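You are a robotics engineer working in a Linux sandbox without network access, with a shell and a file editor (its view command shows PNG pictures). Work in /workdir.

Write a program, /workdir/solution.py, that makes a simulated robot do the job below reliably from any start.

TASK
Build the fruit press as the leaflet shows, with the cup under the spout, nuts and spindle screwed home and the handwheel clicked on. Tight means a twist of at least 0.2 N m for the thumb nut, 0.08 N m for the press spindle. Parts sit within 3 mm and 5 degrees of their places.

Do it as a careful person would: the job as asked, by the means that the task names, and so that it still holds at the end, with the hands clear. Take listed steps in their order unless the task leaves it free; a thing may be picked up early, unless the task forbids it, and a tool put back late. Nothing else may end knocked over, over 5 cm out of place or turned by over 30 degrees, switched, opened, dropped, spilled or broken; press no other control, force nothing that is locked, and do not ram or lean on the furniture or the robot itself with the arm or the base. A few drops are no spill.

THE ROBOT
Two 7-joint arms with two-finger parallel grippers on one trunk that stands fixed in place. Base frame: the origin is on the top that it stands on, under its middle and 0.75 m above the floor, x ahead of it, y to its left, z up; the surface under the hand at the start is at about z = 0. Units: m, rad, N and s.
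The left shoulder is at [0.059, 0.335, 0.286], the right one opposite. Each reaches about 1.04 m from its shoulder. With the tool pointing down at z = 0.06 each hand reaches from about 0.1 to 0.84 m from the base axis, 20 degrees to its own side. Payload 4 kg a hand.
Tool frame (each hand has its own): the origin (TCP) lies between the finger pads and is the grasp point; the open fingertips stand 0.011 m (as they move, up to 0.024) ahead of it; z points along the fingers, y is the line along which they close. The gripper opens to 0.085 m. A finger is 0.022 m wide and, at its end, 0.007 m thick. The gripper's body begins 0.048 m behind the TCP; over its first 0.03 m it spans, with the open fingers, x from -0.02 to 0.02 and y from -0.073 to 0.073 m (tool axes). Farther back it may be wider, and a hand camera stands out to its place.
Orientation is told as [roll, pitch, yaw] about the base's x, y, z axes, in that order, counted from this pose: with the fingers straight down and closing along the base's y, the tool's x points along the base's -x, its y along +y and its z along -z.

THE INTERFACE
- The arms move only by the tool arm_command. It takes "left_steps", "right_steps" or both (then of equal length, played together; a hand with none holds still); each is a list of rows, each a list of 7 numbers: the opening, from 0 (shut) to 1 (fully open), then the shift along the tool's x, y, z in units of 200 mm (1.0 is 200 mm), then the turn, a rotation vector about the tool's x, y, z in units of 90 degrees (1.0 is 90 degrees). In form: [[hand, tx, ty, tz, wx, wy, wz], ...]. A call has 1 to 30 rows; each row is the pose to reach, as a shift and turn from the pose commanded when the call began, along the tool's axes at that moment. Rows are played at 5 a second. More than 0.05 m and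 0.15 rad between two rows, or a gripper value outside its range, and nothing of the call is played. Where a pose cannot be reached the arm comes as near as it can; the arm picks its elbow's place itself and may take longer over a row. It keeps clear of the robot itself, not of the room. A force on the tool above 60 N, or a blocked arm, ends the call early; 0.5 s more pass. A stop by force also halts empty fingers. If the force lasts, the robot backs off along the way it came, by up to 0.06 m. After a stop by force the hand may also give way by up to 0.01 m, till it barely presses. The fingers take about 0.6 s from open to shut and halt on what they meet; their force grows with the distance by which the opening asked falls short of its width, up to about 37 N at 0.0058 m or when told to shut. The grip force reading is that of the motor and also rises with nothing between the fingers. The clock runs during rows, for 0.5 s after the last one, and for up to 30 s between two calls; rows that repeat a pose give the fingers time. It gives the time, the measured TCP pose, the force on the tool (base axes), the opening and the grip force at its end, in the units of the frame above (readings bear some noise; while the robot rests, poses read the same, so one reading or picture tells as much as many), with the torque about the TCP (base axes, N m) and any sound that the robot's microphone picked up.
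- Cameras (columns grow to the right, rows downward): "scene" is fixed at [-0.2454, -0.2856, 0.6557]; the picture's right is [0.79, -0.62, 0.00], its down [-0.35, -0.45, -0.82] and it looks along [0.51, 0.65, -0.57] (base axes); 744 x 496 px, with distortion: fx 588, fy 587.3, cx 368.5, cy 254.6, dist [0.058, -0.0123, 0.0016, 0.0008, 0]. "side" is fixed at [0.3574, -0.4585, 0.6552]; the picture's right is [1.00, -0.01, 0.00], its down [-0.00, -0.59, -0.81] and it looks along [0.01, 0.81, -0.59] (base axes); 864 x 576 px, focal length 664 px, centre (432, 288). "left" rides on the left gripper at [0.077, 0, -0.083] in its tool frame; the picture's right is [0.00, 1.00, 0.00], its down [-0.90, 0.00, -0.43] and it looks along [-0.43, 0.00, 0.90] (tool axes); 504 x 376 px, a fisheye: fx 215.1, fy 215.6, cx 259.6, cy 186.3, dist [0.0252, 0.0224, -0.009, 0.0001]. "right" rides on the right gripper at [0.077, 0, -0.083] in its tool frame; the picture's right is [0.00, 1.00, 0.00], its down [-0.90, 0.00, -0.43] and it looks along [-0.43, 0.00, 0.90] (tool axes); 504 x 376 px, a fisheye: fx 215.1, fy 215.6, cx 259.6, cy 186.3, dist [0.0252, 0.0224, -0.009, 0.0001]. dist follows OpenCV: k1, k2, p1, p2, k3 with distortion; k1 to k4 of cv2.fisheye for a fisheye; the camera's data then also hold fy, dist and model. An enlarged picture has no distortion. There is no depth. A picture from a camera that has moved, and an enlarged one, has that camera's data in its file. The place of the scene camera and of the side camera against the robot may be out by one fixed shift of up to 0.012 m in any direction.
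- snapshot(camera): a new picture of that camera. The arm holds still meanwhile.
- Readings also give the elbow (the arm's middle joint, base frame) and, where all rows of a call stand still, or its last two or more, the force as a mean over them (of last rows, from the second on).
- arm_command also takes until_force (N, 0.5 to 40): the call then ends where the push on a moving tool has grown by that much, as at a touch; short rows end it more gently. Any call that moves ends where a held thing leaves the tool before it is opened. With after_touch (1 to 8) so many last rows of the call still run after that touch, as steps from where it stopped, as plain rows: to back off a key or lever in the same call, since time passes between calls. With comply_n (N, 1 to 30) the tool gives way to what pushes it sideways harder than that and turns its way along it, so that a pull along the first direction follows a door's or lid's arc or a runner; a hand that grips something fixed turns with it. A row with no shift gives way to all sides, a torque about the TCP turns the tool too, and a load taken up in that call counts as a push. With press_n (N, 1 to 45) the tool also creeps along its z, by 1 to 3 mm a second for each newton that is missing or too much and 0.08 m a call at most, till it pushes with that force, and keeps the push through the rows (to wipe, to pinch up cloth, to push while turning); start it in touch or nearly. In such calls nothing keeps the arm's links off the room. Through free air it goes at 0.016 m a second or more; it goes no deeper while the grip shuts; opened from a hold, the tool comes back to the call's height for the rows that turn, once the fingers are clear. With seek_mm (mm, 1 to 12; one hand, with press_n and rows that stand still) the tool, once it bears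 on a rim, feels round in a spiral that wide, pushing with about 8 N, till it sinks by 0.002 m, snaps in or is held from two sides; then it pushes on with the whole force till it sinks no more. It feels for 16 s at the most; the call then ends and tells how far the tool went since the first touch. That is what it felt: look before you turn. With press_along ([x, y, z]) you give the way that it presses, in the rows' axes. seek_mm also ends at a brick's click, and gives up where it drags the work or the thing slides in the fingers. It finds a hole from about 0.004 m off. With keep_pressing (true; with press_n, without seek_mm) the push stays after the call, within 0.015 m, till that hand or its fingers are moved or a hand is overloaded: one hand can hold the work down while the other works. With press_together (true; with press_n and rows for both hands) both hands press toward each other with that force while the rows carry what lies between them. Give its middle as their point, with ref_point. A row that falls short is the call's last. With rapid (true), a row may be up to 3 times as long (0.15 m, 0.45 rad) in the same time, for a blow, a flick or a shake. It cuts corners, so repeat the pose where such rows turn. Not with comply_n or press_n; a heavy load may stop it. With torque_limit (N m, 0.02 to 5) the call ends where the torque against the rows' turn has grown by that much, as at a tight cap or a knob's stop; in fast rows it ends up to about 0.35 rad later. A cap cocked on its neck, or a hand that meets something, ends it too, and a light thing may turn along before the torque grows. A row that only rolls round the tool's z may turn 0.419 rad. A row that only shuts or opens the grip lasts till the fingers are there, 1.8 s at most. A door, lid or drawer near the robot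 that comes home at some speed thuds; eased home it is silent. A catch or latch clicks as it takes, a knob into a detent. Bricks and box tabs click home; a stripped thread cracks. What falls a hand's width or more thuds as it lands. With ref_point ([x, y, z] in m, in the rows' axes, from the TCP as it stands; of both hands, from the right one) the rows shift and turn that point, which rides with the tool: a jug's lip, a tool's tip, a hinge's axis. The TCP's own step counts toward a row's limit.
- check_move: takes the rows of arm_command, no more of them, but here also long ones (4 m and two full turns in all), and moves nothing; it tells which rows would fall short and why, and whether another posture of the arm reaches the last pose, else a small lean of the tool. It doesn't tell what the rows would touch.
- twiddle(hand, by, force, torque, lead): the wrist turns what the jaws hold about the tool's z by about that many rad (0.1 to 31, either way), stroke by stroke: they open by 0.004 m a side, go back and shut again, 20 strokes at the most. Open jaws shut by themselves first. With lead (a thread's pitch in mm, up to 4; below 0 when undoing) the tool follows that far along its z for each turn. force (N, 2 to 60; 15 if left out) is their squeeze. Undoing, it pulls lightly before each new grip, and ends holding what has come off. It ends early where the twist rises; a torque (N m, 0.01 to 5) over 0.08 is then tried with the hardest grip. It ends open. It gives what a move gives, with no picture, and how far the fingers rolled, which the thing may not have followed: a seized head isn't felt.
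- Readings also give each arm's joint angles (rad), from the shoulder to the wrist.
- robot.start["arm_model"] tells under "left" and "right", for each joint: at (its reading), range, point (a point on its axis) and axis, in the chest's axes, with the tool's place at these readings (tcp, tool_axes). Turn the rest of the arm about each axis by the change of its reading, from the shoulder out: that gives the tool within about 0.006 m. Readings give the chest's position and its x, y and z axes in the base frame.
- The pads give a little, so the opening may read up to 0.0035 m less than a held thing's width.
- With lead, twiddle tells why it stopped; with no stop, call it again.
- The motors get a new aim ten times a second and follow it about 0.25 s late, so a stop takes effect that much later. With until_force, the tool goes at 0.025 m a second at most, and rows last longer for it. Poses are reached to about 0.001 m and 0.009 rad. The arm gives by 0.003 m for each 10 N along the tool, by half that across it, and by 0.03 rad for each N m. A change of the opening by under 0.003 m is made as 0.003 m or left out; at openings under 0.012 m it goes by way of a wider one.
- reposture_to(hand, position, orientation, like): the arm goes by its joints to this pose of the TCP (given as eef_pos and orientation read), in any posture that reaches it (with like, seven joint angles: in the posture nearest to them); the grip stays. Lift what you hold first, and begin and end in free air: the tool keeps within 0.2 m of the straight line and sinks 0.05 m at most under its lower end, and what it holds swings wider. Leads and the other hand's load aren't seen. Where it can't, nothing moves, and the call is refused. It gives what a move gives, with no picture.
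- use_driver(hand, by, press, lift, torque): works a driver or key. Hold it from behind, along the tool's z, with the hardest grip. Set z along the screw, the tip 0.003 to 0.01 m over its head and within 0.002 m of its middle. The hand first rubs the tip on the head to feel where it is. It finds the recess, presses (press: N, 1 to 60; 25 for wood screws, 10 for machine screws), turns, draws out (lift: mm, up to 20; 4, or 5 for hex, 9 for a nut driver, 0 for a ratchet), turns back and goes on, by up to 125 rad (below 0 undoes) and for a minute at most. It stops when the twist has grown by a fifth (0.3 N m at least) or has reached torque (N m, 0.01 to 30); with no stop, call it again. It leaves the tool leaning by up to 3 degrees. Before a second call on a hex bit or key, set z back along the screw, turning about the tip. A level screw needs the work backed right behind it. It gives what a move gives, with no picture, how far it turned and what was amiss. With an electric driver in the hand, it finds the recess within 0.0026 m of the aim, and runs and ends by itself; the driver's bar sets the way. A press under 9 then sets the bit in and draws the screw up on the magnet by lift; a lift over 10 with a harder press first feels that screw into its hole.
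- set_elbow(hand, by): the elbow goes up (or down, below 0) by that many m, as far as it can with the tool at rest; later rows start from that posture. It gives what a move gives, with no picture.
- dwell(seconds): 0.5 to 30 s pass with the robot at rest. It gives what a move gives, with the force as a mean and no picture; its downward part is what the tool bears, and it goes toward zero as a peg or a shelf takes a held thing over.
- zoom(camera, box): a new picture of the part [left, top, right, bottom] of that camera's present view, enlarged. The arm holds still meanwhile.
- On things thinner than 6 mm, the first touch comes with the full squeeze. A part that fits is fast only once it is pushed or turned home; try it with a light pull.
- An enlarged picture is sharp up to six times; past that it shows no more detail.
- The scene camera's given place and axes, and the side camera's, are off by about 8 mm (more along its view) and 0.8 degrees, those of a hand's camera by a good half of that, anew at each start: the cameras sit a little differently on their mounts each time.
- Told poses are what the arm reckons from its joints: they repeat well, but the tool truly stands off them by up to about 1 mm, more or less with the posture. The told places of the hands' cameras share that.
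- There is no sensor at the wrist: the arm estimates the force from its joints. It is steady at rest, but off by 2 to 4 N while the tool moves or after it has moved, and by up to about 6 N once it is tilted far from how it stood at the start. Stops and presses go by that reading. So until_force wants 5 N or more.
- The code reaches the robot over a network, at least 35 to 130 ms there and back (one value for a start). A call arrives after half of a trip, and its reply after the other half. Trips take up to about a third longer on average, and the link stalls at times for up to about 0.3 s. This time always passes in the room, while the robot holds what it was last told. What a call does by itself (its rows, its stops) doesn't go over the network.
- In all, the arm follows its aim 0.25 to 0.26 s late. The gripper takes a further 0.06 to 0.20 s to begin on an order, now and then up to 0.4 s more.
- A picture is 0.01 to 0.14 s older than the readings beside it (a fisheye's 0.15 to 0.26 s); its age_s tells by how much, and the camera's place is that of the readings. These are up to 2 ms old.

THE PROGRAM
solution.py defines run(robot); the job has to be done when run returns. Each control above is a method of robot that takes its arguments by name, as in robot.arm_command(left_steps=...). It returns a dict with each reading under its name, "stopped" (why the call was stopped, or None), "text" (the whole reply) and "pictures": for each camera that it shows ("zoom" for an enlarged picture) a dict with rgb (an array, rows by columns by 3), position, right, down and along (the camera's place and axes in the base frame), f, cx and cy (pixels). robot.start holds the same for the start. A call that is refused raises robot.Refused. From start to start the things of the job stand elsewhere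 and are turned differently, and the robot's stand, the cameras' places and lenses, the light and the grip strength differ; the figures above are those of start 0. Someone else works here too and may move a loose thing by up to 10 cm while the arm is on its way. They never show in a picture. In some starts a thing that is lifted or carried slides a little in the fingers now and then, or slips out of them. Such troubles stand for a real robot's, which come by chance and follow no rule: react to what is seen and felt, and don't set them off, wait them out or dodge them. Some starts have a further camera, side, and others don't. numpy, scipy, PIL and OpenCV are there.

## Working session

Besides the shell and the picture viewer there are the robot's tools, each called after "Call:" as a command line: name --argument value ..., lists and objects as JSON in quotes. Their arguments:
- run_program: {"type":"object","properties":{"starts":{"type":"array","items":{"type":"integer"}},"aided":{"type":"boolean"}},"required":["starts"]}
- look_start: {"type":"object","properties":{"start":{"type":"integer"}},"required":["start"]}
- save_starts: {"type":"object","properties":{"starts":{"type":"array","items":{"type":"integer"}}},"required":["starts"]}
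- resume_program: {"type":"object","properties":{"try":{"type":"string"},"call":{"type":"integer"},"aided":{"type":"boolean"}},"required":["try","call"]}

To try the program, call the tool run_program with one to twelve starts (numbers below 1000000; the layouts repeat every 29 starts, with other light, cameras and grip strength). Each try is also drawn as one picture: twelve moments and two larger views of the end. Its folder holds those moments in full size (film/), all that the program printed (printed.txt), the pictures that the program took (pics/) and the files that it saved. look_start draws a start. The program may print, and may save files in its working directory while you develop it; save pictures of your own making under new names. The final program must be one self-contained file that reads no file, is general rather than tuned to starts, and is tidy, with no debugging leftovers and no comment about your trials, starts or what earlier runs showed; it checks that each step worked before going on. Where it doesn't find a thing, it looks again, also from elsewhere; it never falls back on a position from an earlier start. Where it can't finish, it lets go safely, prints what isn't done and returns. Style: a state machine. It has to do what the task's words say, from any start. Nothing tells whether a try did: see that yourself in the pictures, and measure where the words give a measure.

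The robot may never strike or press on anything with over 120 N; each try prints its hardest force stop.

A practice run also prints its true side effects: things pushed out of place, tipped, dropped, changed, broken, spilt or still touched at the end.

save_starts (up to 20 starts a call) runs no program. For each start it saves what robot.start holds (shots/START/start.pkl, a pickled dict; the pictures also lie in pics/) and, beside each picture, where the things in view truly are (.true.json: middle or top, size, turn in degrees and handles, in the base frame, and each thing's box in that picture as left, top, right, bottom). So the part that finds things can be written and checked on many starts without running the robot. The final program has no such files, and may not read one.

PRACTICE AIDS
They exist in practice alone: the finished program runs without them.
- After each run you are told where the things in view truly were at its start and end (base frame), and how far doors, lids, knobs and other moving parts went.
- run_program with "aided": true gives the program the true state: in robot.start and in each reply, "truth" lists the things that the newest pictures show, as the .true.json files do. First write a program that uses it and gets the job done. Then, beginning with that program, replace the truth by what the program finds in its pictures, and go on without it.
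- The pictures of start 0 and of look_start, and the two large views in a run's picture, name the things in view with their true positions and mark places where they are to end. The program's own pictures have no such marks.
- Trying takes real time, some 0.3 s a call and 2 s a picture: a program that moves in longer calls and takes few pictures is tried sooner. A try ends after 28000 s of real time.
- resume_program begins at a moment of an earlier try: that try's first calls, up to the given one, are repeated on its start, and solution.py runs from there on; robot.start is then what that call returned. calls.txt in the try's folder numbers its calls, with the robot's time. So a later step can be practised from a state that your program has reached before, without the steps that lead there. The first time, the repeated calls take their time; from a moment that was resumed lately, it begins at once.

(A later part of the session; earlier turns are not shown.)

Call:
run_program --starts '[20,21,22,23,24,25,26,27,28,49,50,51]'

```text
start 20: the program ran to its end; ended at 1660 s after 843 calls; force stops 0; side effects: none; picture: runs/043_start20/film.png
truly, at the start (base frame, m): press stand middle [0.39, 0.006, 0.101], turned -88.0 degrees; juice cup middle [0.346, 0.376, 0.02], turned 52.0 degrees; juice pan middle [0.411, 0.217, 0.012], turned -6.0 degrees; oak stave middle [0.268, -0.159, 0.047], turned -91.0 degrees; oak stave middle [0.266, -0.231, 0.047], turned -91.0 degrees; oak stave middle [0.308, -0.16, 0.047], turned -91.0 degrees; oak stave middle [0.306, -0.232, 0.047], turned -91.0 degrees; oak stave middle [0.348, -0.161, 0.047], turned -91.0 degrees; oak stave middle [0.346, -0.233, 0.047], turned -91.0 degrees; basket hoop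 middle [0.222, 0.309, 0.008], turned 89.0 degrees; press plunger middle [0.456, -0.162, 0.039], turned 81.0 degrees; press yoke middle [0.209, -0.007, 0.01], turned 80.0 degrees; thumb nut middle [0.106, 0.013, 0.008], turned -39.0 degrees; thumb nut middle [0.301, -0.315, 0.008], turned 58.0 degrees; press spindle middle [0.188, -0.144, 0.014], turned 13.0 degrees; handwheel middle [0.548, -0.278, 0.009], turned -27.0 degrees
truly, at the end (base frame, m): press stand middle [0.39, 0.006, 0.101], turned -88.0 degrees; juice cup middle [0.324, 0.004, 0.033], turned 45.0 degrees; juice pan middle [0.406, 0.006, 0.072], turned -89.0 degrees; oak stave middle [0.454, -0.012, 0.099], turned -119.0 degrees; oak stave middle [0.384, 0.025, 0.099], turned -119.0 degrees; oak stave middle [0.418, 0.047, 0.099], turned 1.0 degrees; oak stave middle [0.385, -0.014, 0.099], turned -58.0 degrees; oak stave middle [0.42, -0.033, 0.099], turned 1.0 degrees; oak stave middle [0.453, 0.027, 0.099], turned -58.0 degrees; basket hoop middle [0.42, 0.007, 0.129], turned 92.0 degrees; press plunger middle [0.42, 0.006, 0.115], turned 108.0 degrees; press yoke middle [0.42, 0.006, 0.176], turned 92.0 degrees; thumb nut middle [0.417, 0.089, 0.19], turned 179.0 degrees; thumb nut middle [0.422, -0.077, 0.19], turned 66.0 degrees; press spindle middle [0.42, 0.006, 0.187], turned 174.0 degrees; handwheel middle [0.42, 0.006, 0.211], turned 19.0 degrees
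cup: in place
pan: in place
stave 1: in place
stave 2: in place
stave 3: in place
stave 4: in place
stave 5: in place
stave 6: in place
hoop: in place
plunger: in place
yoke: in place
thumb nut 1: screwed home
thumb nut 2: screwed home
spindle: screwed home
handwheel: clicked on
The fruit press is built.

start 21: the program ran to its end; ended at 1662 s after 860 calls; force stops 0; side effects: none; picture: runs/043_start21/film.png
truly, at the start (base frame, m): press stand middle [0.345, 0.398, 0.101], turned -91.0 degrees; juice cup middle [0.33, 0.716, 0.02], turned 82.0 degrees; juice pan middle [0.418, 0.601, 0.012], turned -94.0 degrees; oak stave middle [0.265, 0.224, 0.047], turned -80.0 degrees; oak stave middle [0.278, 0.153, 0.047], turned -80.0 degrees; oak stave middle [0.305, 0.231, 0.047], turned -80.0 degrees; oak stave middle [0.317, 0.16, 0.047], turned -80.0 degrees; oak stave middle [0.344, 0.238, 0.047], turned -80.0 degrees; oak stave middle [0.357, 0.167, 0.047], turned -80.0 degrees; basket hoop middle [0.123, 0.634, 0.008], turned -14.0 degrees; press plunger middle [0.144, 0.181, 0.039], turned 139.0 degrees; press yoke middle [0.18, 0.397, 0.01], turned 73.0 degrees; thumb nut middle [0.275, 0.644, 0.008], turned -155.0 degrees; thumb nut middle [0.255, 0.08, 0.008], turned -37.0 degrees; press spindle middle [0.491, 0.044, 0.014], turned -49.0 degrees; handwheel middle [0.535, 0.146, 0.009], turned -95.0 degrees
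truly, at the end (base frame, m): press stand middle [0.345, 0.398, 0.101], turned -91.0 degrees; juice cup middle [0.278, 0.399, 0.033], turned 22.0 degrees; juice pan middle [0.362, 0.398, 0.072], turned -91.0 degrees; oak stave middle [0.408, 0.378, 0.099], turned 59.0 degrees; oak stave middle [0.34, 0.418, 0.099], turned 59.0 degrees; oak stave middle [0.375, 0.438, 0.099], turned 0.0 degrees; oak stave middle [0.34, 0.379, 0.099], turned -61.0 degrees; oak stave middle [0.373, 0.358, 0.099], turned 0.0 degrees; oak stave middle [0.408, 0.418, 0.099], turned -61.0 degrees; basket hoop middle [0.374, 0.399, 0.129], turned -31.0 degrees; press plunger middle [0.374, 0.399, 0.115], turned -101.0 degrees; press yoke middle [0.374, 0.398, 0.176], turned -91.0 degrees; thumb nut middle [0.376, 0.48, 0.19], turned 156.0 degrees; thumb nut middle [0.374, 0.314, 0.19], turned -149.0 degrees; press spindle middle [0.374, 0.398, 0.187], turned 72.0 degrees; handwheel middle [0.374, 0.398, 0.211], turned -21.0 degrees
cup: in place
pan: in place
stave 1: in place
stave 2: in place
stave 3: in place
stave 4: in place
stave 5: in place
stave 6: in place
hoop: in place
plunger: in place
grip: the yoke is not where it seemed to be
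yoke: in place
thumb nut 1: screwed home
thumb nut 2: screwed home
spindle: screwed home
handwheel: clicked on
The fruit press is built.

start 22: the program ran to its end; ended at 1629 s after 856 calls; force stops 0; side effects: none; picture: runs/043_start22/film.png
truly, at the start (base frame, m): press stand middle [0.375, 0.024, 0.101], turned -92.0 degrees; juice cup middle [0.257, 0.352, 0.02], turned -58.0 degrees; juice pan middle [0.433, 0.264, 0.012], turned -83.0 degrees; oak stave middle [0.181, -0.174, 0.047], turned -86.0 degrees; oak stave middle [0.186, -0.246, 0.047], turned -86.0 degrees; oak stave middle [0.22, -0.171, 0.047], turned -86.0 degrees; oak stave middle [0.226, -0.243, 0.047], turned -86.0 degrees; oak stave middle [0.26, -0.168, 0.047], turned -86.0 degrees; oak stave middle [0.265, -0.24, 0.047], turned -86.0 degrees; basket hoop middle [0.273, 0.21, 0.008], turned -87.0 degrees; press plunger middle [0.368, -0.166, 0.039], turned -62.0 degrees; press yoke middle [0.227, 0.026, 0.01], turned -86.0 degrees; thumb nut middle [0.085, 0.016, 0.008], turned 27.0 degrees; thumb nut middle [0.494, -0.169, 0.008], turned -45.0 degrees; press spindle middle [0.338, -0.291, 0.014], turned 127.0 degrees; handwheel middle [0.567, -0.281, 0.009], turned -134.0 degrees
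truly, at the end (base frame, m): press stand middle [0.374, 0.023, 0.101], turned -92.0 degrees; juice cup middle [0.308, 0.026, 0.033], turned -128.0 degrees; juice pan middle [0.391, 0.022, 0.072], turned -91.0 degrees; oak stave middle [0.439, 0.041, 0.099], turned -61.0 degrees; oak stave middle [0.37, 0.043, 0.099], turned -121.0 degrees; oak stave middle [0.404, 0.061, 0.099], turned 179.0 degrees; oak stave middle [0.369, 0.003, 0.099], turned -61.0 degrees; oak stave middle [0.404, -0.018, 0.099], turned 179.0 degrees; oak stave middle [0.437, 0.001, 0.099], turned -121.0 degrees; basket hoop middle [0.404, 0.022, 0.129], turned -91.0 degrees; press plunger middle [0.404, 0.022, 0.115], turned -26.0 degrees; press yoke middle [0.405, 0.023, 0.176], turned -92.0 degrees; thumb nut middle [0.407, 0.105, 0.19], turned -131.0 degrees; thumb nut middle [0.401, -0.061, 0.19], turned -85.0 degrees; press spindle middle [0.405, 0.023, 0.187], turned -116.0 degrees; handwheel middle [0.405, 0.023, 0.211], turned -98.0 degrees
cup: in place
pan: in place
stave 1: in place
stave 2: in place
stave 3: in place
stave 4: in place
stave 5: in place
stave 6: in place
hoop: in place
plunger: in place
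yoke: in place
thumb nut 1: screwed home
thumb nut 2: screwed home
spindle: screwed home
handwheel: clicked on
The fruit press is built.

start 23: the program ran to its end; ended at 1624 s after 813 calls; force stops 0; side effects: none; picture: runs/043_start23/film.png
truly, at the start (base frame, m): press stand middle [0.402, 0.008, 0.101], turned -92.0 degrees; juice cup middle [0.308, 0.45, 0.02], turned -71.0 degrees; juice pan middle [0.42, 0.203, 0.012], turned -77.0 degrees; oak stave middle [0.26, -0.175, 0.047], turned -91.0 degrees; oak stave middle [0.259, -0.247, 0.047], turned -91.0 degrees; oak stave middle [0.3, -0.175, 0.047], turned -91.0 degrees; oak stave middle [0.299, -0.247, 0.047], turned -91.0 degrees; oak stave middle [0.34, -0.176, 0.047], turned -91.0 degrees; oak stave middle [0.339, -0.248, 0.047], turned -91.0 degrees; basket hoop middle [0.15, 0.173, 0.008], turned 55.0 degrees; press plunger middle [0.432, -0.176, 0.039], turned -84.0 degrees; press yoke middle [0.188, 0.003, 0.01], turned 38.0 degrees; thumb nut middle [0.187, -0.17, 0.008], turned -103.0 degrees; thumb nut middle [0.181, -0.312, 0.008], turned 86.0 degrees; press spindle middle [0.556, -0.307, 0.014], turned 71.0 degrees; handwheel middle [0.515, -0.24, 0.009], turned -90.0 degrees
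truly, at the end (base frame, m): press stand middle [0.402, 0.008, 0.101], turned -92.0 degrees; juice cup middle [0.336, 0.011, 0.033], turned -21.0 degrees; juice pan middle [0.419, 0.008, 0.072], turned -92.0 degrees; oak stave middle [0.465, -0.013, 0.099], turned -122.0 degrees; oak stave middle [0.398, 0.028, 0.099], turned -122.0 degrees; oak stave middle [0.433, 0.048, 0.099], turned -2.0 degrees; oak stave middle [0.397, -0.012, 0.099], turned -62.0 degrees; oak stave middle [0.43, -0.032, 0.099], turned -2.0 degrees; oak stave middle [0.466, 0.026, 0.099], turned -62.0 degrees; basket hoop middle [0.431, 0.008, 0.129], turned 28.0 degrees; press plunger middle [0.432, 0.007, 0.115], turned -43.0 degrees; press yoke middle [0.433, 0.007, 0.176], turned 87.0 degrees; thumb nut middle [0.429, -0.076, 0.19], turned -95.0 degrees; thumb nut middle [0.435, 0.09, 0.19], turned 24.0 degrees; press spindle middle [0.433, 0.007, 0.187], turned -46.0 degrees; handwheel middle [0.433, 0.007, 0.211], turned -55.0 degrees
cup: in place
pan: in place
stave 1: in place
stave 2: in place
stave 3: in place
stave 4: in place
stave 5: in place
stave 6: in place
hoop: in place
plunger: in place
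yoke: in place
thumb nut 1: screwed home
thumb nut 2: screwed home
spindle: screwed home
handwheel: clicked on
The fruit press is built.

start 24: the program ran to its end; ended at 2414 s after 1123 calls; force stops 0; side effects: none; picture: runs/043_start24/film.png
truly, at the start (base frame, m): press stand middle [0.388, 0.009, 0.101], turned -91.0 degrees; juice cup middle [0.399, 0.326, 0.02], turned -105.0 degrees; juice pan middle [0.414, 0.2, 0.012], turned -99.0 degrees; oak stave middle [0.276, -0.214, 0.047], turned -82.0 degrees; oak stave middle [0.285, -0.285, 0.047], turned -82.0 degrees; oak stave middle [0.316, -0.208, 0.047], turned -82.0 degrees; oak stave middle [0.325, -0.28, 0.047], turned -82.0 degrees; oak stave middle [0.355, -0.203, 0.047], turned -82.0 degrees; oak stave middle [0.365, -0.275, 0.047], turned -82.0 degrees; basket hoop middle [0.196, 0.291, 0.008], turned 88.0 degrees; press plunger middle [0.506, -0.368, 0.039], turned 94.0 degrees; press yoke middle [0.242, 0.107, 0.01], turned -93.0 degrees; thumb nut middle [0.154, 0.168, 0.008], turned -124.0 degrees; thumb nut middle [0.179, -0.221, 0.008], turned 153.0 degrees; press spindle middle [0.464, -0.183, 0.014], turned -52.0 degrees; handwheel middle [0.589, -0.246, 0.009], turned 8.0 degrees
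truly, at the end (base frame, m): press stand middle [0.388, 0.009, 0.101], turned -91.0 degrees; juice cup middle [0.323, 0.01, 0.033], turned -98.0 degrees; juice pan middle [0.405, 0.008, 0.072], turned -91.0 degrees; oak stave middle [0.452, -0.012, 0.099], turned -121.0 degrees; oak stave middle [0.384, 0.029, 0.099], turned -121.0 degrees; oak stave middle [0.419, 0.049, 0.099], turned -1.0 degrees; oak stave middle [0.383, -0.011, 0.099], turned -61.0 degrees; oak stave middle [0.417, -0.031, 0.099], turned -1.0 degrees; oak stave middle [0.453, 0.027, 0.099], turned -61.0 degrees; basket hoop middle [0.418, 0.009, 0.129], turned 149.0 degrees; press plunger middle [0.418, 0.01, 0.115], turned -163.0 degrees; press yoke middle [0.418, 0.008, 0.176], turned -90.0 degrees; thumb nut middle [0.419, 0.092, 0.19], turned -101.0 degrees; thumb nut middle [0.417, -0.074, 0.19], turned 159.0 degrees; press spindle middle [0.459, -0.194, 0.013], turned -99.0 degrees; handwheel middle [0.589, -0.246, 0.009], turned 8.0 degrees
cup: in place
grip: the pan is not where it seemed to be
pan: in place
stave 1: in place
stave 2: in place
stave 3: in place
stave 4: in place
stave 5: in place
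stave 6: in place
hoop: in place
carry: the part slipped out of the fingers
carry: the part slipped out of the fingers
plunger: in place
yoke: in place
thumb nut 1: screwed home
carry: the part slipped out of the fingers
thumb nut 2: screwed home
grip: the part slipped out of the fingers
looking for the spindle
approach: the spindle is not where it seemed to be
looking for the spindle
looking for the spindle
grip: the fingers did not close on the spindle
grip: the spindle is not where it seemed to be
grip: the fingers did not close on the spindle
choose: no hand can take the spindle to its place
looking for the spindle
looking for the spindle
choose: no hand can take the spindle to its place
Not done: spindle, handwheel

start 25: the program ran to its end; ended at 1719 s after 869 calls; force stops 0; side effects: none; picture: runs/043_start25/film.png
truly, at the start (base frame, m): press stand middle [0.383, 0.017, 0.101], turned -89.0 degrees; juice cup middle [0.219, 0.385, 0.02], turned -151.0 degrees; juice pan middle [0.379, 0.238, 0.012], turned -88.0 degrees; oak stave middle [0.232, -0.17, 0.047], turned -83.0 degrees; oak stave middle [0.24, -0.241, 0.047], turned -83.0 degrees; oak stave middle [0.272, -0.165, 0.047], turned -83.0 degrees; oak stave middle [0.28, -0.236, 0.047], turned -83.0 degrees; oak stave middle [0.311, -0.16, 0.047], turned -83.0 degrees; oak stave middle [0.32, -0.232, 0.047], turned -83.0 degrees; basket hoop middle [0.164, 0.186, 0.008], turned -39.0 degrees; press plunger middle [0.474, -0.156, 0.039], turned -6.0 degrees; press yoke middle [0.195, -0.006, 0.01], turned 105.0 degrees; thumb nut middle [0.307, 0.099, 0.008], turned -83.0 degrees; thumb nut middle [0.375, -0.148, 0.008], turned -22.0 degrees; press spindle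 middle [0.596, -0.323, 0.014], turned 91.0 degrees; handwheel middle [0.529, -0.272, 0.009], turned -58.0 degrees
truly, at the end (base frame, m): press stand middle [0.382, 0.017, 0.101], turned -89.0 degrees; juice cup middle [0.316, 0.017, 0.033], turned 127.0 degrees; juice pan middle [0.399, 0.018, 0.072], turned -89.0 degrees; oak stave middle [0.446, 0.039, 0.099], turned -59.0 degrees; oak stave middle [0.377, 0.037, 0.099], turned -119.0 degrees; oak stave middle [0.412, 0.059, 0.099], turned 1.0 degrees; oak stave middle [0.378, -0.003, 0.099], turned -59.0 degrees; oak stave middle [0.412, -0.022, 0.099], turned 1.0 degrees; oak stave middle [0.446, -0.001, 0.099], turned -119.0 degrees; basket hoop middle [0.411, 0.019, 0.129], turned 90.0 degrees; press plunger middle [0.411, 0.018, 0.115], turned -4.0 degrees; press yoke middle [0.412, 0.019, 0.176], turned 90.0 degrees; thumb nut middle [0.411, 0.101, 0.19], turned 155.0 degrees; thumb nut middle [0.413, -0.065, 0.19], turned -29.0 degrees; press spindle middle [0.412, 0.019, 0.187], turned 13.0 degrees; handwheel middle [0.412, 0.019, 0.211], turned -13.0 degrees
cup: in place
pan: in place
stave 1: in place
stave 2: in place
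stave 3: in place
stave 4: in place
stave 5: in place
stave 6: in place
grip: the hoop is not where it seemed to be
hoop: in place
plunger: in place
yoke: in place
thumb nut 1: screwed home
thumb nut 2: screwed home
spindle: screwed home
handwheel: clicked on
The fruit press is built.

start 26: the program ran to its end; ended at 1619 s after 822 calls; force stops 0; side effects: none; picture: runs/043_start26/film.png
truly, at the start (base frame, m): press stand middle [0.345, -0.023, 0.101], turned -85.0 degrees; juice cup middle [0.235, 0.309, 0.02], turned 171.0 degrees; juice pan middle [0.376, 0.209, 0.012], turned 140.0 degrees; oak stave middle [0.205, -0.194, 0.047], turned -91.0 degrees; oak stave middle [0.204, -0.266, 0.047], turned -91.0 degrees; oak stave middle [0.245, -0.195, 0.047], turned -91.0 degrees; oak stave middle [0.244, -0.267, 0.047], turned -91.0 degrees; oak stave middle [0.285, -0.196, 0.047], turned -91.0 degrees; oak stave middle [0.284, -0.268, 0.047], turned -91.0 degrees; basket hoop middle [0.191, 0.155, 0.008], turned -90.0 degrees; press plunger middle [0.378, -0.23, 0.039], turned -107.0 degrees; press yoke middle [0.178, -0.035, 0.01], turned -84.0 degrees; thumb nut middle [0.152, 0.284, 0.008], turned 82.0 degrees; thumb nut middle [0.097, -0.033, 0.008], turned -88.0 degrees; press spindle middle [0.455, -0.413, 0.014], turned 153.0 degrees; handwheel middle [0.096, -0.172, 0.009], turned -21.0 degrees
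truly, at the end (base frame, m): press stand middle [0.345, -0.023, 0.101], turned -85.0 degrees; juice cup middle [0.279, -0.03, 0.033], turned 117.0 degrees; juice pan middle [0.362, -0.022, 0.072], turned -85.0 degrees; oak stave middle [0.411, -0.039, 0.099], turned -115.0 degrees; oak stave middle [0.339, -0.005, 0.099], turned -115.0 degrees; oak stave middle [0.371, 0.018, 0.099], turned -175.0 degrees; oak stave middle [0.342, -0.044, 0.099], turned -55.0 degrees; oak stave middle [0.379, -0.061, 0.099], turned -175.0 degrees; oak stave middle [0.408, 0.001, 0.099], turned -55.0 degrees; basket hoop middle [0.375, -0.021, 0.129], turned -25.0 degrees; press plunger middle [0.376, -0.022, 0.115], turned -101.0 degrees; press yoke middle [0.375, -0.021, 0.176], turned -85.0 degrees; thumb nut middle [0.368, 0.062, 0.19], turned 97.0 degrees; thumb nut middle [0.383, -0.103, 0.19], turned 105.0 degrees; press spindle middle [0.375, -0.021, 0.187], turned -5.0 degrees; handwheel middle [0.375, -0.021, 0.211], turned 6.0 degrees
cup: in place
pan: in place
stave 1: in place
stave 2: in place
stave 3: in place
stave 4: in place
stave 5: in place
stave 6: in place
hoop: in place
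plunger: in place
yoke: in place
grip: the nut is not where it seemed to be
thumb nut 1: screwed home
thumb nut 2: screwed home
spindle: screwed home
handwheel: clicked on
The fruit press is built.

start 27: the program ran to its end; ended at 1608 s after 847 calls; force stops 0; side effects: none; picture: runs/043_start27/film.png
truly, at the start (base frame, m): press stand middle [0.375, 0.007, 0.101], turned 177.0 degrees; juice cup middle [0.276, 0.339, 0.02], turned -139.0 degrees; juice pan middle [0.443, 0.323, 0.012], turned 167.0 degrees; oak stave middle [0.265, -0.211, 0.047], turned -83.0 degrees; oak stave middle [0.273, -0.282, 0.047], turned -83.0 degrees; oak stave middle [0.304, -0.206, 0.047], turned -83.0 degrees; oak stave middle [0.313, -0.277, 0.047], turned -83.0 degrees; oak stave middle [0.344, -0.201, 0.047], turned -83.0 degrees; oak stave middle [0.353, -0.272, 0.047], turned -83.0 degrees; basket hoop middle [0.284, 0.231, 0.008], turned -86.0 degrees; press plunger middle [0.439, -0.154, 0.039], turned -87.0 degrees; press yoke middle [0.226, -0.019, 0.01], turned -89.0 degrees; thumb nut middle [0.115, 0.13, 0.008], turned -149.0 degrees; thumb nut middle [0.203, 0.131, 0.008], turned -76.0 degrees; press spindle middle [0.492, -0.255, 0.014], turned 168.0 degrees; handwheel middle [0.624, -0.28, 0.009], turned 72.0 degrees
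truly, at the end (base frame, m): press stand middle [0.375, 0.007, 0.101], turned 176.0 degrees; juice cup middle [0.379, 0.072, 0.033], turned -126.0 degrees; juice pan middle [0.375, -0.011, 0.072], turned 176.0 degrees; oak stave middle [0.352, -0.056, 0.099], turned -34.0 degrees; oak stave middle [0.396, 0.009, 0.099], turned -34.0 degrees; oak stave middle [0.414, -0.026, 0.099], turned -93.0 degrees; oak stave middle [0.357, 0.012, 0.099], turned -154.0 degrees; oak stave middle [0.335, -0.02, 0.099], turned -94.0 degrees; oak stave middle [0.391, -0.059, 0.099], turned -154.0 degrees; basket hoop middle [0.375, -0.025, 0.129], turned -124.0 degrees; press plunger middle [0.376, -0.024, 0.115], turned -90.0 degrees; press yoke middle [0.372, -0.023, 0.176], turned 176.0 degrees; thumb nut middle [0.456, -0.029, 0.19], turned 142.0 degrees; thumb nut middle [0.29, -0.018, 0.19], turned -121.0 degrees; press spindle middle [0.372, -0.023, 0.187], turned 132.0 degrees; handwheel middle [0.372, -0.023, 0.211], turned 151.0 degrees
cup: in place
pan: in place
stave 1: in place
stave 2: in place
stave 3: in place
stave 4: in place
stave 5: in place
stave 6: in place
hoop: in place
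plunger: in place
yoke: in place
thumb nut 1: screwed home
thumb nut 2: screwed home
spindle: screwed home
handwheel: clicked on
The fruit press is built.

start 28: the program ran to its end; ended at 1591 s after 820 calls; force stops 0; side effects: none; picture: runs/043_start28/film.png
truly, at the start (base frame, m): press stand middle [0.375, -0.001, 0.101], turned -91.0 degrees; juice cup middle [0.223, 0.297, 0.02], turned -19.0 degrees; juice pan middle [0.384, 0.226, 0.012], turned -95.0 degrees; oak stave middle [0.265, -0.159, 0.047], turned -88.0 degrees; oak stave middle [0.268, -0.231, 0.047], turned -88.0 degrees; oak stave middle [0.305, -0.158, 0.047], turned -88.0 degrees; oak stave middle [0.308, -0.23, 0.047], turned -88.0 degrees; oak stave middle [0.345, -0.157, 0.047], turned -88.0 degrees; oak stave middle [0.348, -0.229, 0.047], turned -88.0 degrees; basket hoop middle [0.133, 0.055, 0.008], turned -121.0 degrees; press plunger middle [0.443, -0.176, 0.039], turned -162.0 degrees; press yoke middle [0.114, -0.131, 0.01], turned 127.0 degrees; thumb nut middle [0.24, 0.17, 0.008], turned 159.0 degrees; thumb nut middle [0.238, -0.028, 0.008], turned -96.0 degrees; press spindle middle [0.33, -0.303, 0.014], turned -129.0 degrees; handwheel middle [0.511, -0.318, 0.009], turned 23.0 degrees
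truly, at the end (base frame, m): press stand middle [0.375, -0.001, 0.101], turned -91.0 degrees; juice cup middle [0.309, 0.001, 0.033], turned -81.0 degrees; juice pan middle [0.392, -0.001, 0.072], turned -90.0 degrees; oak stave middle [0.439, -0.02, 0.099], turned -120.0 degrees; oak stave middle [0.371, 0.019, 0.099], turned -120.0 degrees; oak stave middle [0.405, 0.04, 0.099], turned 0.0 degrees; oak stave middle [0.37, -0.021, 0.099], turned -60.0 degrees; oak stave middle [0.404, -0.04, 0.099], turned 0.0 degrees; oak stave middle [0.439, 0.02, 0.099], turned -60.0 degrees; basket hoop middle [0.405, -0.001, 0.129], turned -150.0 degrees; press plunger middle [0.405, -0.001, 0.115], turned -149.0 degrees; press yoke middle [0.405, -0.002, 0.176], turned -91.0 degrees; thumb nut middle [0.406, 0.081, 0.19], turned 106.0 degrees; thumb nut middle [0.403, -0.085, 0.19], turned -117.0 degrees; press spindle middle [0.405, -0.002, 0.187], turned -43.0 degrees; handwheel middle [0.405, -0.002, 0.211], turned 60.0 degrees
cup: in place
pan: in place
stave 1: in place
stave 2: in place
stave 3: in place
stave 4: in place
stave 5: in place
stave 6: in place
hoop: in place
plunger: in place
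grip: the yoke is not where it seemed to be
yoke: in place
thumb nut 1: screwed home
thumb nut 2: screwed home
spindle: screwed home
handwheel: clicked on
The fruit press is built.

start 49: the program ran to its end; ended at 1918 s after 941 calls; force stops 0; side effects: none; picture: runs/043_start49/film.png
truly, at the start (base frame, m): press stand middle [0.39, 0.006, 0.101], turned -88.0 degrees; juice cup middle [0.346, 0.376, 0.02], turned 52.0 degrees; juice pan middle [0.411, 0.217, 0.012], turned -6.0 degrees; oak stave middle [0.268, -0.159, 0.047], turned -91.0 degrees; oak stave middle [0.266, -0.231, 0.047], turned -91.0 degrees; oak stave middle [0.308, -0.16, 0.047], turned -91.0 degrees; oak stave middle [0.306, -0.232, 0.047], turned -91.0 degrees; oak stave middle [0.348, -0.161, 0.047], turned -91.0 degrees; oak stave middle [0.346, -0.233, 0.047], turned -91.0 degrees; basket hoop middle [0.222, 0.309, 0.008], turned 89.0 degrees; press plunger middle [0.456, -0.162, 0.039], turned 81.0 degrees; press yoke middle [0.209, -0.007, 0.01], turned 80.0 degrees; thumb nut middle [0.106, 0.013, 0.008], turned -39.0 degrees; thumb nut middle [0.301, -0.315, 0.008], turned 58.0 degrees; press spindle middle [0.188, -0.144, 0.014], turned 13.0 degrees; handwheel middle [0.548, -0.278, 0.009], turned -27.0 degrees
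truly, at the end (base frame, m): press stand middle [0.39, 0.006, 0.101], turned -88.0 degrees; juice cup middle [0.323, 0.003, 0.033], turned 46.0 degrees; juice pan middle [0.407, 0.005, 0.072], turned -90.0 degrees; oak stave middle [0.454, -0.015, 0.099], turned -119.0 degrees; oak stave middle [0.385, 0.025, 0.099], turned -120.0 degrees; oak stave middle [0.419, 0.045, 0.099], turned 0.0 degrees; oak stave middle [0.385, -0.015, 0.099], turned -60.0 degrees; oak stave middle [0.42, -0.035, 0.099], turned 0.0 degrees; oak stave middle [0.454, 0.026, 0.099], turned -58.0 degrees; basket hoop middle [0.421, 0.006, 0.129], turned 91.0 degrees; press plunger middle [0.422, 0.005, 0.115], turned 70.0 degrees; press yoke middle [0.42, 0.006, 0.176], turned 91.0 degrees; thumb nut middle [0.417, 0.089, 0.19], turned 70.0 degrees; thumb nut middle [0.422, -0.076, 0.19], turned 67.0 degrees; press spindle middle [0.42, 0.006, 0.187], turned 167.0 degrees; handwheel middle [0.42, 0.006, 0.211], turned 3.0 degrees
cup: in place
pan: in place
stave 1: in place
stave 2: in place
stave 3: in place
grip: the part slipped out of the fingers
stave 4: in place
stave 5: in place
carry: the part slipped out of the fingers
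stave 6: in place
hoop: in place
plunger: in place
yoke: in place
thumb nut 1: screwed home
thumb nut 2: screwed home
spindle: screwed home
grip: the handwheel is not where it seemed to be
handwheel: clicked on
The fruit press is built.

start 50: the program ran to its end; ended at 1563 s after 845 calls; force stops 0; side effects: none; picture: runs/043_start50/film.png
truly, at the start (base frame, m): press stand middle [0.345, 0.398, 0.101], turned -91.0 degrees; juice cup middle [0.33, 0.716, 0.02], turned 82.0 degrees; juice pan middle [0.418, 0.601, 0.012], turned -94.0 degrees; oak stave middle [0.265, 0.224, 0.047], turned -80.0 degrees; oak stave middle [0.278, 0.153, 0.047], turned -80.0 degrees; oak stave middle [0.305, 0.231, 0.047], turned -80.0 degrees; oak stave middle [0.317, 0.16, 0.047], turned -80.0 degrees; oak stave middle [0.344, 0.238, 0.047], turned -80.0 degrees; oak stave middle [0.357, 0.167, 0.047], turned -80.0 degrees; basket hoop middle [0.123, 0.634, 0.008], turned -14.0 degrees; press plunger middle [0.144, 0.181, 0.039], turned 139.0 degrees; press yoke middle [0.18, 0.397, 0.01], turned 73.0 degrees; thumb nut middle [0.275, 0.644, 0.008], turned -155.0 degrees; thumb nut middle [0.255, 0.08, 0.008], turned -37.0 degrees; press spindle middle [0.491, 0.044, 0.014], turned -49.0 degrees; handwheel middle [0.535, 0.146, 0.009], turned -95.0 degrees
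truly, at the end (base frame, m): press stand middle [0.345, 0.398, 0.101], turned -91.0 degrees; juice cup middle [0.278, 0.398, 0.033], turned 22.0 degrees; juice pan middle [0.362, 0.398, 0.072], turned -90.0 degrees; oak stave middle [0.41, 0.379, 0.099], turned 60.0 degrees; oak stave middle [0.341, 0.417, 0.099], turned 60.0 degrees; oak stave middle [0.374, 0.438, 0.099], turned 0.0 degrees; oak stave middle [0.341, 0.378, 0.099], turned -60.0 degrees; oak stave middle [0.376, 0.358, 0.099], turned 0.0 degrees; oak stave middle [0.409, 0.418, 0.099], turned -60.0 degrees; basket hoop middle [0.375, 0.398, 0.129], turned -30.0 degrees; press plunger middle [0.375, 0.398, 0.115], turned 87.0 degrees; press yoke middle [0.375, 0.398, 0.176], turned 89.0 degrees; thumb nut middle [0.376, 0.481, 0.19], turned 151.0 degrees; thumb nut middle [0.374, 0.315, 0.19], turned -149.0 degrees; press spindle middle [0.375, 0.398, 0.187], turned 141.0 degrees; handwheel middle [0.375, 0.398, 0.211], turned -21.0 degrees
cup: in place
pan: in place
stave 1: in place
stave 2: in place
stave 3: in place
stave 4: in place
stave 5: in place
stave 6: in place
hoop: in place
plunger: in place
yoke: in place
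thumb nut 1: screwed home
thumb nut 2: screwed home
spindle: screwed home
handwheel: clicked on
The fruit press is built.

start 51: the program ran to its end; ended at 1750 s after 874 calls; force stops 0; side effects: none; picture: runs/043_start51/film.png
truly, at the start (base frame, m): press stand middle [0.375, 0.024, 0.101], turned -92.0 degrees; juice cup middle [0.257, 0.352, 0.02], turned -58.0 degrees; juice pan middle [0.433, 0.264, 0.012], turned -83.0 degrees; oak stave middle [0.181, -0.174, 0.047], turned -86.0 degrees; oak stave middle [0.186, -0.246, 0.047], turned -86.0 degrees; oak stave middle [0.22, -0.171, 0.047], turned -86.0 degrees; oak stave middle [0.226, -0.243, 0.047], turned -86.0 degrees; oak stave middle [0.26, -0.168, 0.047], turned -86.0 degrees; oak stave middle [0.265, -0.24, 0.047], turned -86.0 degrees; basket hoop middle [0.273, 0.21, 0.008], turned -87.0 degrees; press plunger middle [0.368, -0.166, 0.039], turned -62.0 degrees; press yoke middle [0.227, 0.026, 0.01], turned -86.0 degrees; thumb nut middle [0.085, 0.016, 0.008], turned 27.0 degrees; thumb nut middle [0.494, -0.169, 0.008], turned -45.0 degrees; press spindle middle [0.338, -0.291, 0.014], turned 127.0 degrees; handwheel middle [0.567, -0.281, 0.009], turned -134.0 degrees
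truly, at the end (base frame, m): press stand middle [0.374, 0.024, 0.101], turned -92.0 degrees; juice cup middle [0.308, 0.026, 0.033], turned -135.0 degrees; juice pan middle [0.392, 0.022, 0.072], turned -92.0 degrees; oak stave middle [0.439, 0.04, 0.099], turned -62.0 degrees; oak stave middle [0.371, 0.042, 0.099], turned -122.0 degrees; oak stave middle [0.406, 0.061, 0.099], turned 178.0 degrees; oak stave middle [0.369, 0.002, 0.099], turned -62.0 degrees; oak stave middle [0.403, -0.018, 0.099], turned 178.0 degrees; oak stave middle [0.438, 0.0, 0.099], turned -122.0 degrees; basket hoop middle [0.405, 0.02, 0.129], turned -92.0 degrees; press plunger middle [0.405, 0.021, 0.115], turned -32.0 degrees; press yoke middle [0.404, 0.022, 0.176], turned -93.0 degrees; thumb nut middle [0.407, 0.105, 0.19], turned -120.0 degrees; thumb nut middle [0.401, -0.06, 0.19], turned -86.0 degrees; press spindle middle [0.404, 0.022, 0.187], turned 177.0 degrees; handwheel middle [0.404, 0.022, 0.211], turned -99.0 degrees
cup: in place
pan: in place
stave 1: in place
stave 2: in place
stave 3: in place
stave 4: in place
stave 5: in place
stave 6: in place
hoop: in place
plunger: in place
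grip: the fingers did not close on the yoke
yoke: in place
thumb nut 1: screwed home
thumb nut 2: screwed home
spindle: screwed home
handwheel: clicked on
The fruit press is built.
```

View /workdir/runs/043_start24/film.png

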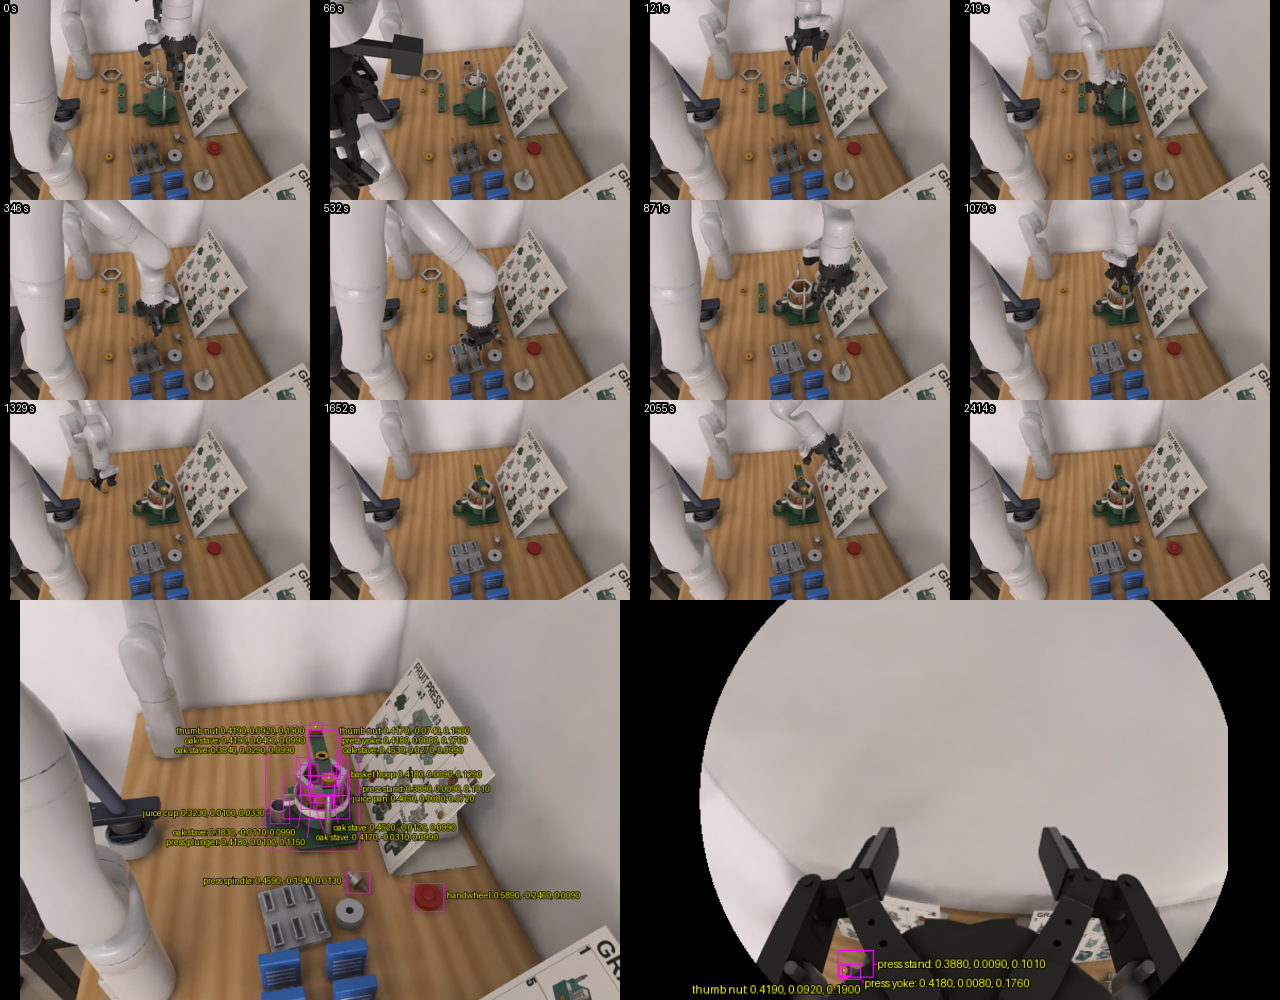

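```bash
cd /workdir; cp solution.py tmp/solution_043.py; ls runs/043_start24; ls runs/043_start24/pics | wc -l; tail -260 runs/043_start24/calls.txt | cut -c1-170 | head -120
```

```text
calls.txt
film
film.png
pics
printed.txt
solution.py
724
864 1711.7 s zoom
865 1718.3 s reposture_to
866 1724.5 s reposture_to
867 1724.6 s zoom
868 1731.2 s reposture_to
869 1731.3 s zoom
870 1755.4 s arm_command
871 1757.5 s reposture_to
872 1760.6 s reposture_to
873 1760.7 s zoom
874 1760.9 s zoom
875 1761.0 s zoom
876 1761.1 s zoom
877 1761.2 s zoom
878 1761.3 s zoom
879 1764.2 s reposture_to
880 1764.3 s zoom
881 1764.4 s zoom
882 1764.5 s zoom
883 1764.7 s zoom
884 1764.8 s zoom
885 1764.9 s zoom
886 1767.2 s reposture_to
887 1769.3 s reposture_to
888 1772.2 s reposture_to
889 1775.1 s reposture_to
890 1775.2 s zoom
891 1775.3 s zoom
892 1775.4 s zoom
893 1775.5 s zoom
894 1775.6 s zoom
895 1775.8 s zoom
896 1778.5 s reposture_to
897 1781.0 s reposture_to
898 1781.1 s zoom
899 1781.2 s zoom
900 1781.3 s zoom
901 1781.5 s zoom
902 1781.6 s zoom
903 1781.7 s zoom
904 1785.1 s reposture_to
905 1787.9 s reposture_to
906 1788.0 s zoom
907 1788.1 s zoom
908 1788.2 s zoom
909 1788.3 s zoom
910 1788.4 s zoom
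911 1788.6 s zoom
912 1798.1 s reposture_to
913 1800.6 s reposture_to
914 1803.0 s reposture_to
915 1803.1 s zoom
916 1810.0 s reposture_to
917 1816.3 s reposture_to
918 1816.4 s zoom
919 1822.8 s reposture_to
920 1822.9 s zoom
921 1847.6 s reposture_to
922 1851.9 s reposture_to
923 1852.0 s zoom
924 1858.5 s reposture_to
925 1858.6 s zoom
926 1864.7 s reposture_to
927 1864.8 s zoom
928 1871.2 s reposture_to
929 1876.0 s reposture_to
930 1876.1 s zoom
931 1882.3 s reposture_to
932 1882.5 s zoom
933 1889.5 s reposture_to
934 1889.6 s zoom
935 1893.0 s arm_command
936 1895.8 s reposture_to
937 1895.9 s zoom
938 1897.7 s reposture_to
939 1897.8 s zoom
940 1900.2 s arm_command
941 1901.4 s arm_command
942 1902.6 s arm_command
943 1903.8 s arm_command
944 1905.0 s arm_command
945 1905.1 s zoom
946 1906.6 s arm_command
947 1907.8 s arm_command
948 1909.0 s arm_command
949 1910.2 s arm_command
950 1911.4 s arm_command
951 1913.6 s arm_command
952 1915.2 s arm_command
953 1916.9 s arm_command
954 1918.7 s arm_command
955 1920.1 s arm_command
956 1927.5 s reposture_to
957 1929.8 s reposture_to
958 1931.2 s arm_command
959 1931.3 s zoom
960 1938.0 s reposture_to
961 1938.1 s zoom
962 1944.8 s reposture_to
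963 1951.2 s reposture_to
964 1951.3 s zoom
965 1968.3 s arm_command
966 1971.5 s reposture_to
967 1971.6 s zoom
968 1973.6 s reposture_to
969 1973.7 s zoom
970 1976.3 s arm_command
971 1977.5 s arm_command
972 1978.7 s arm_command
973 1979.9 s arm_command
974 1981.1 s arm_command
975 1981.2 s zoom
976 1983.3 s arm_command
977 1985.3 s arm_command
978 1990.8 s reposture_to
979 1996.2 s reposture_to
980 1996.3 s zoom
981 2001.1 s reposture_to
982 2002.7 s arm_command
983 2009.1 s reposture_to
```

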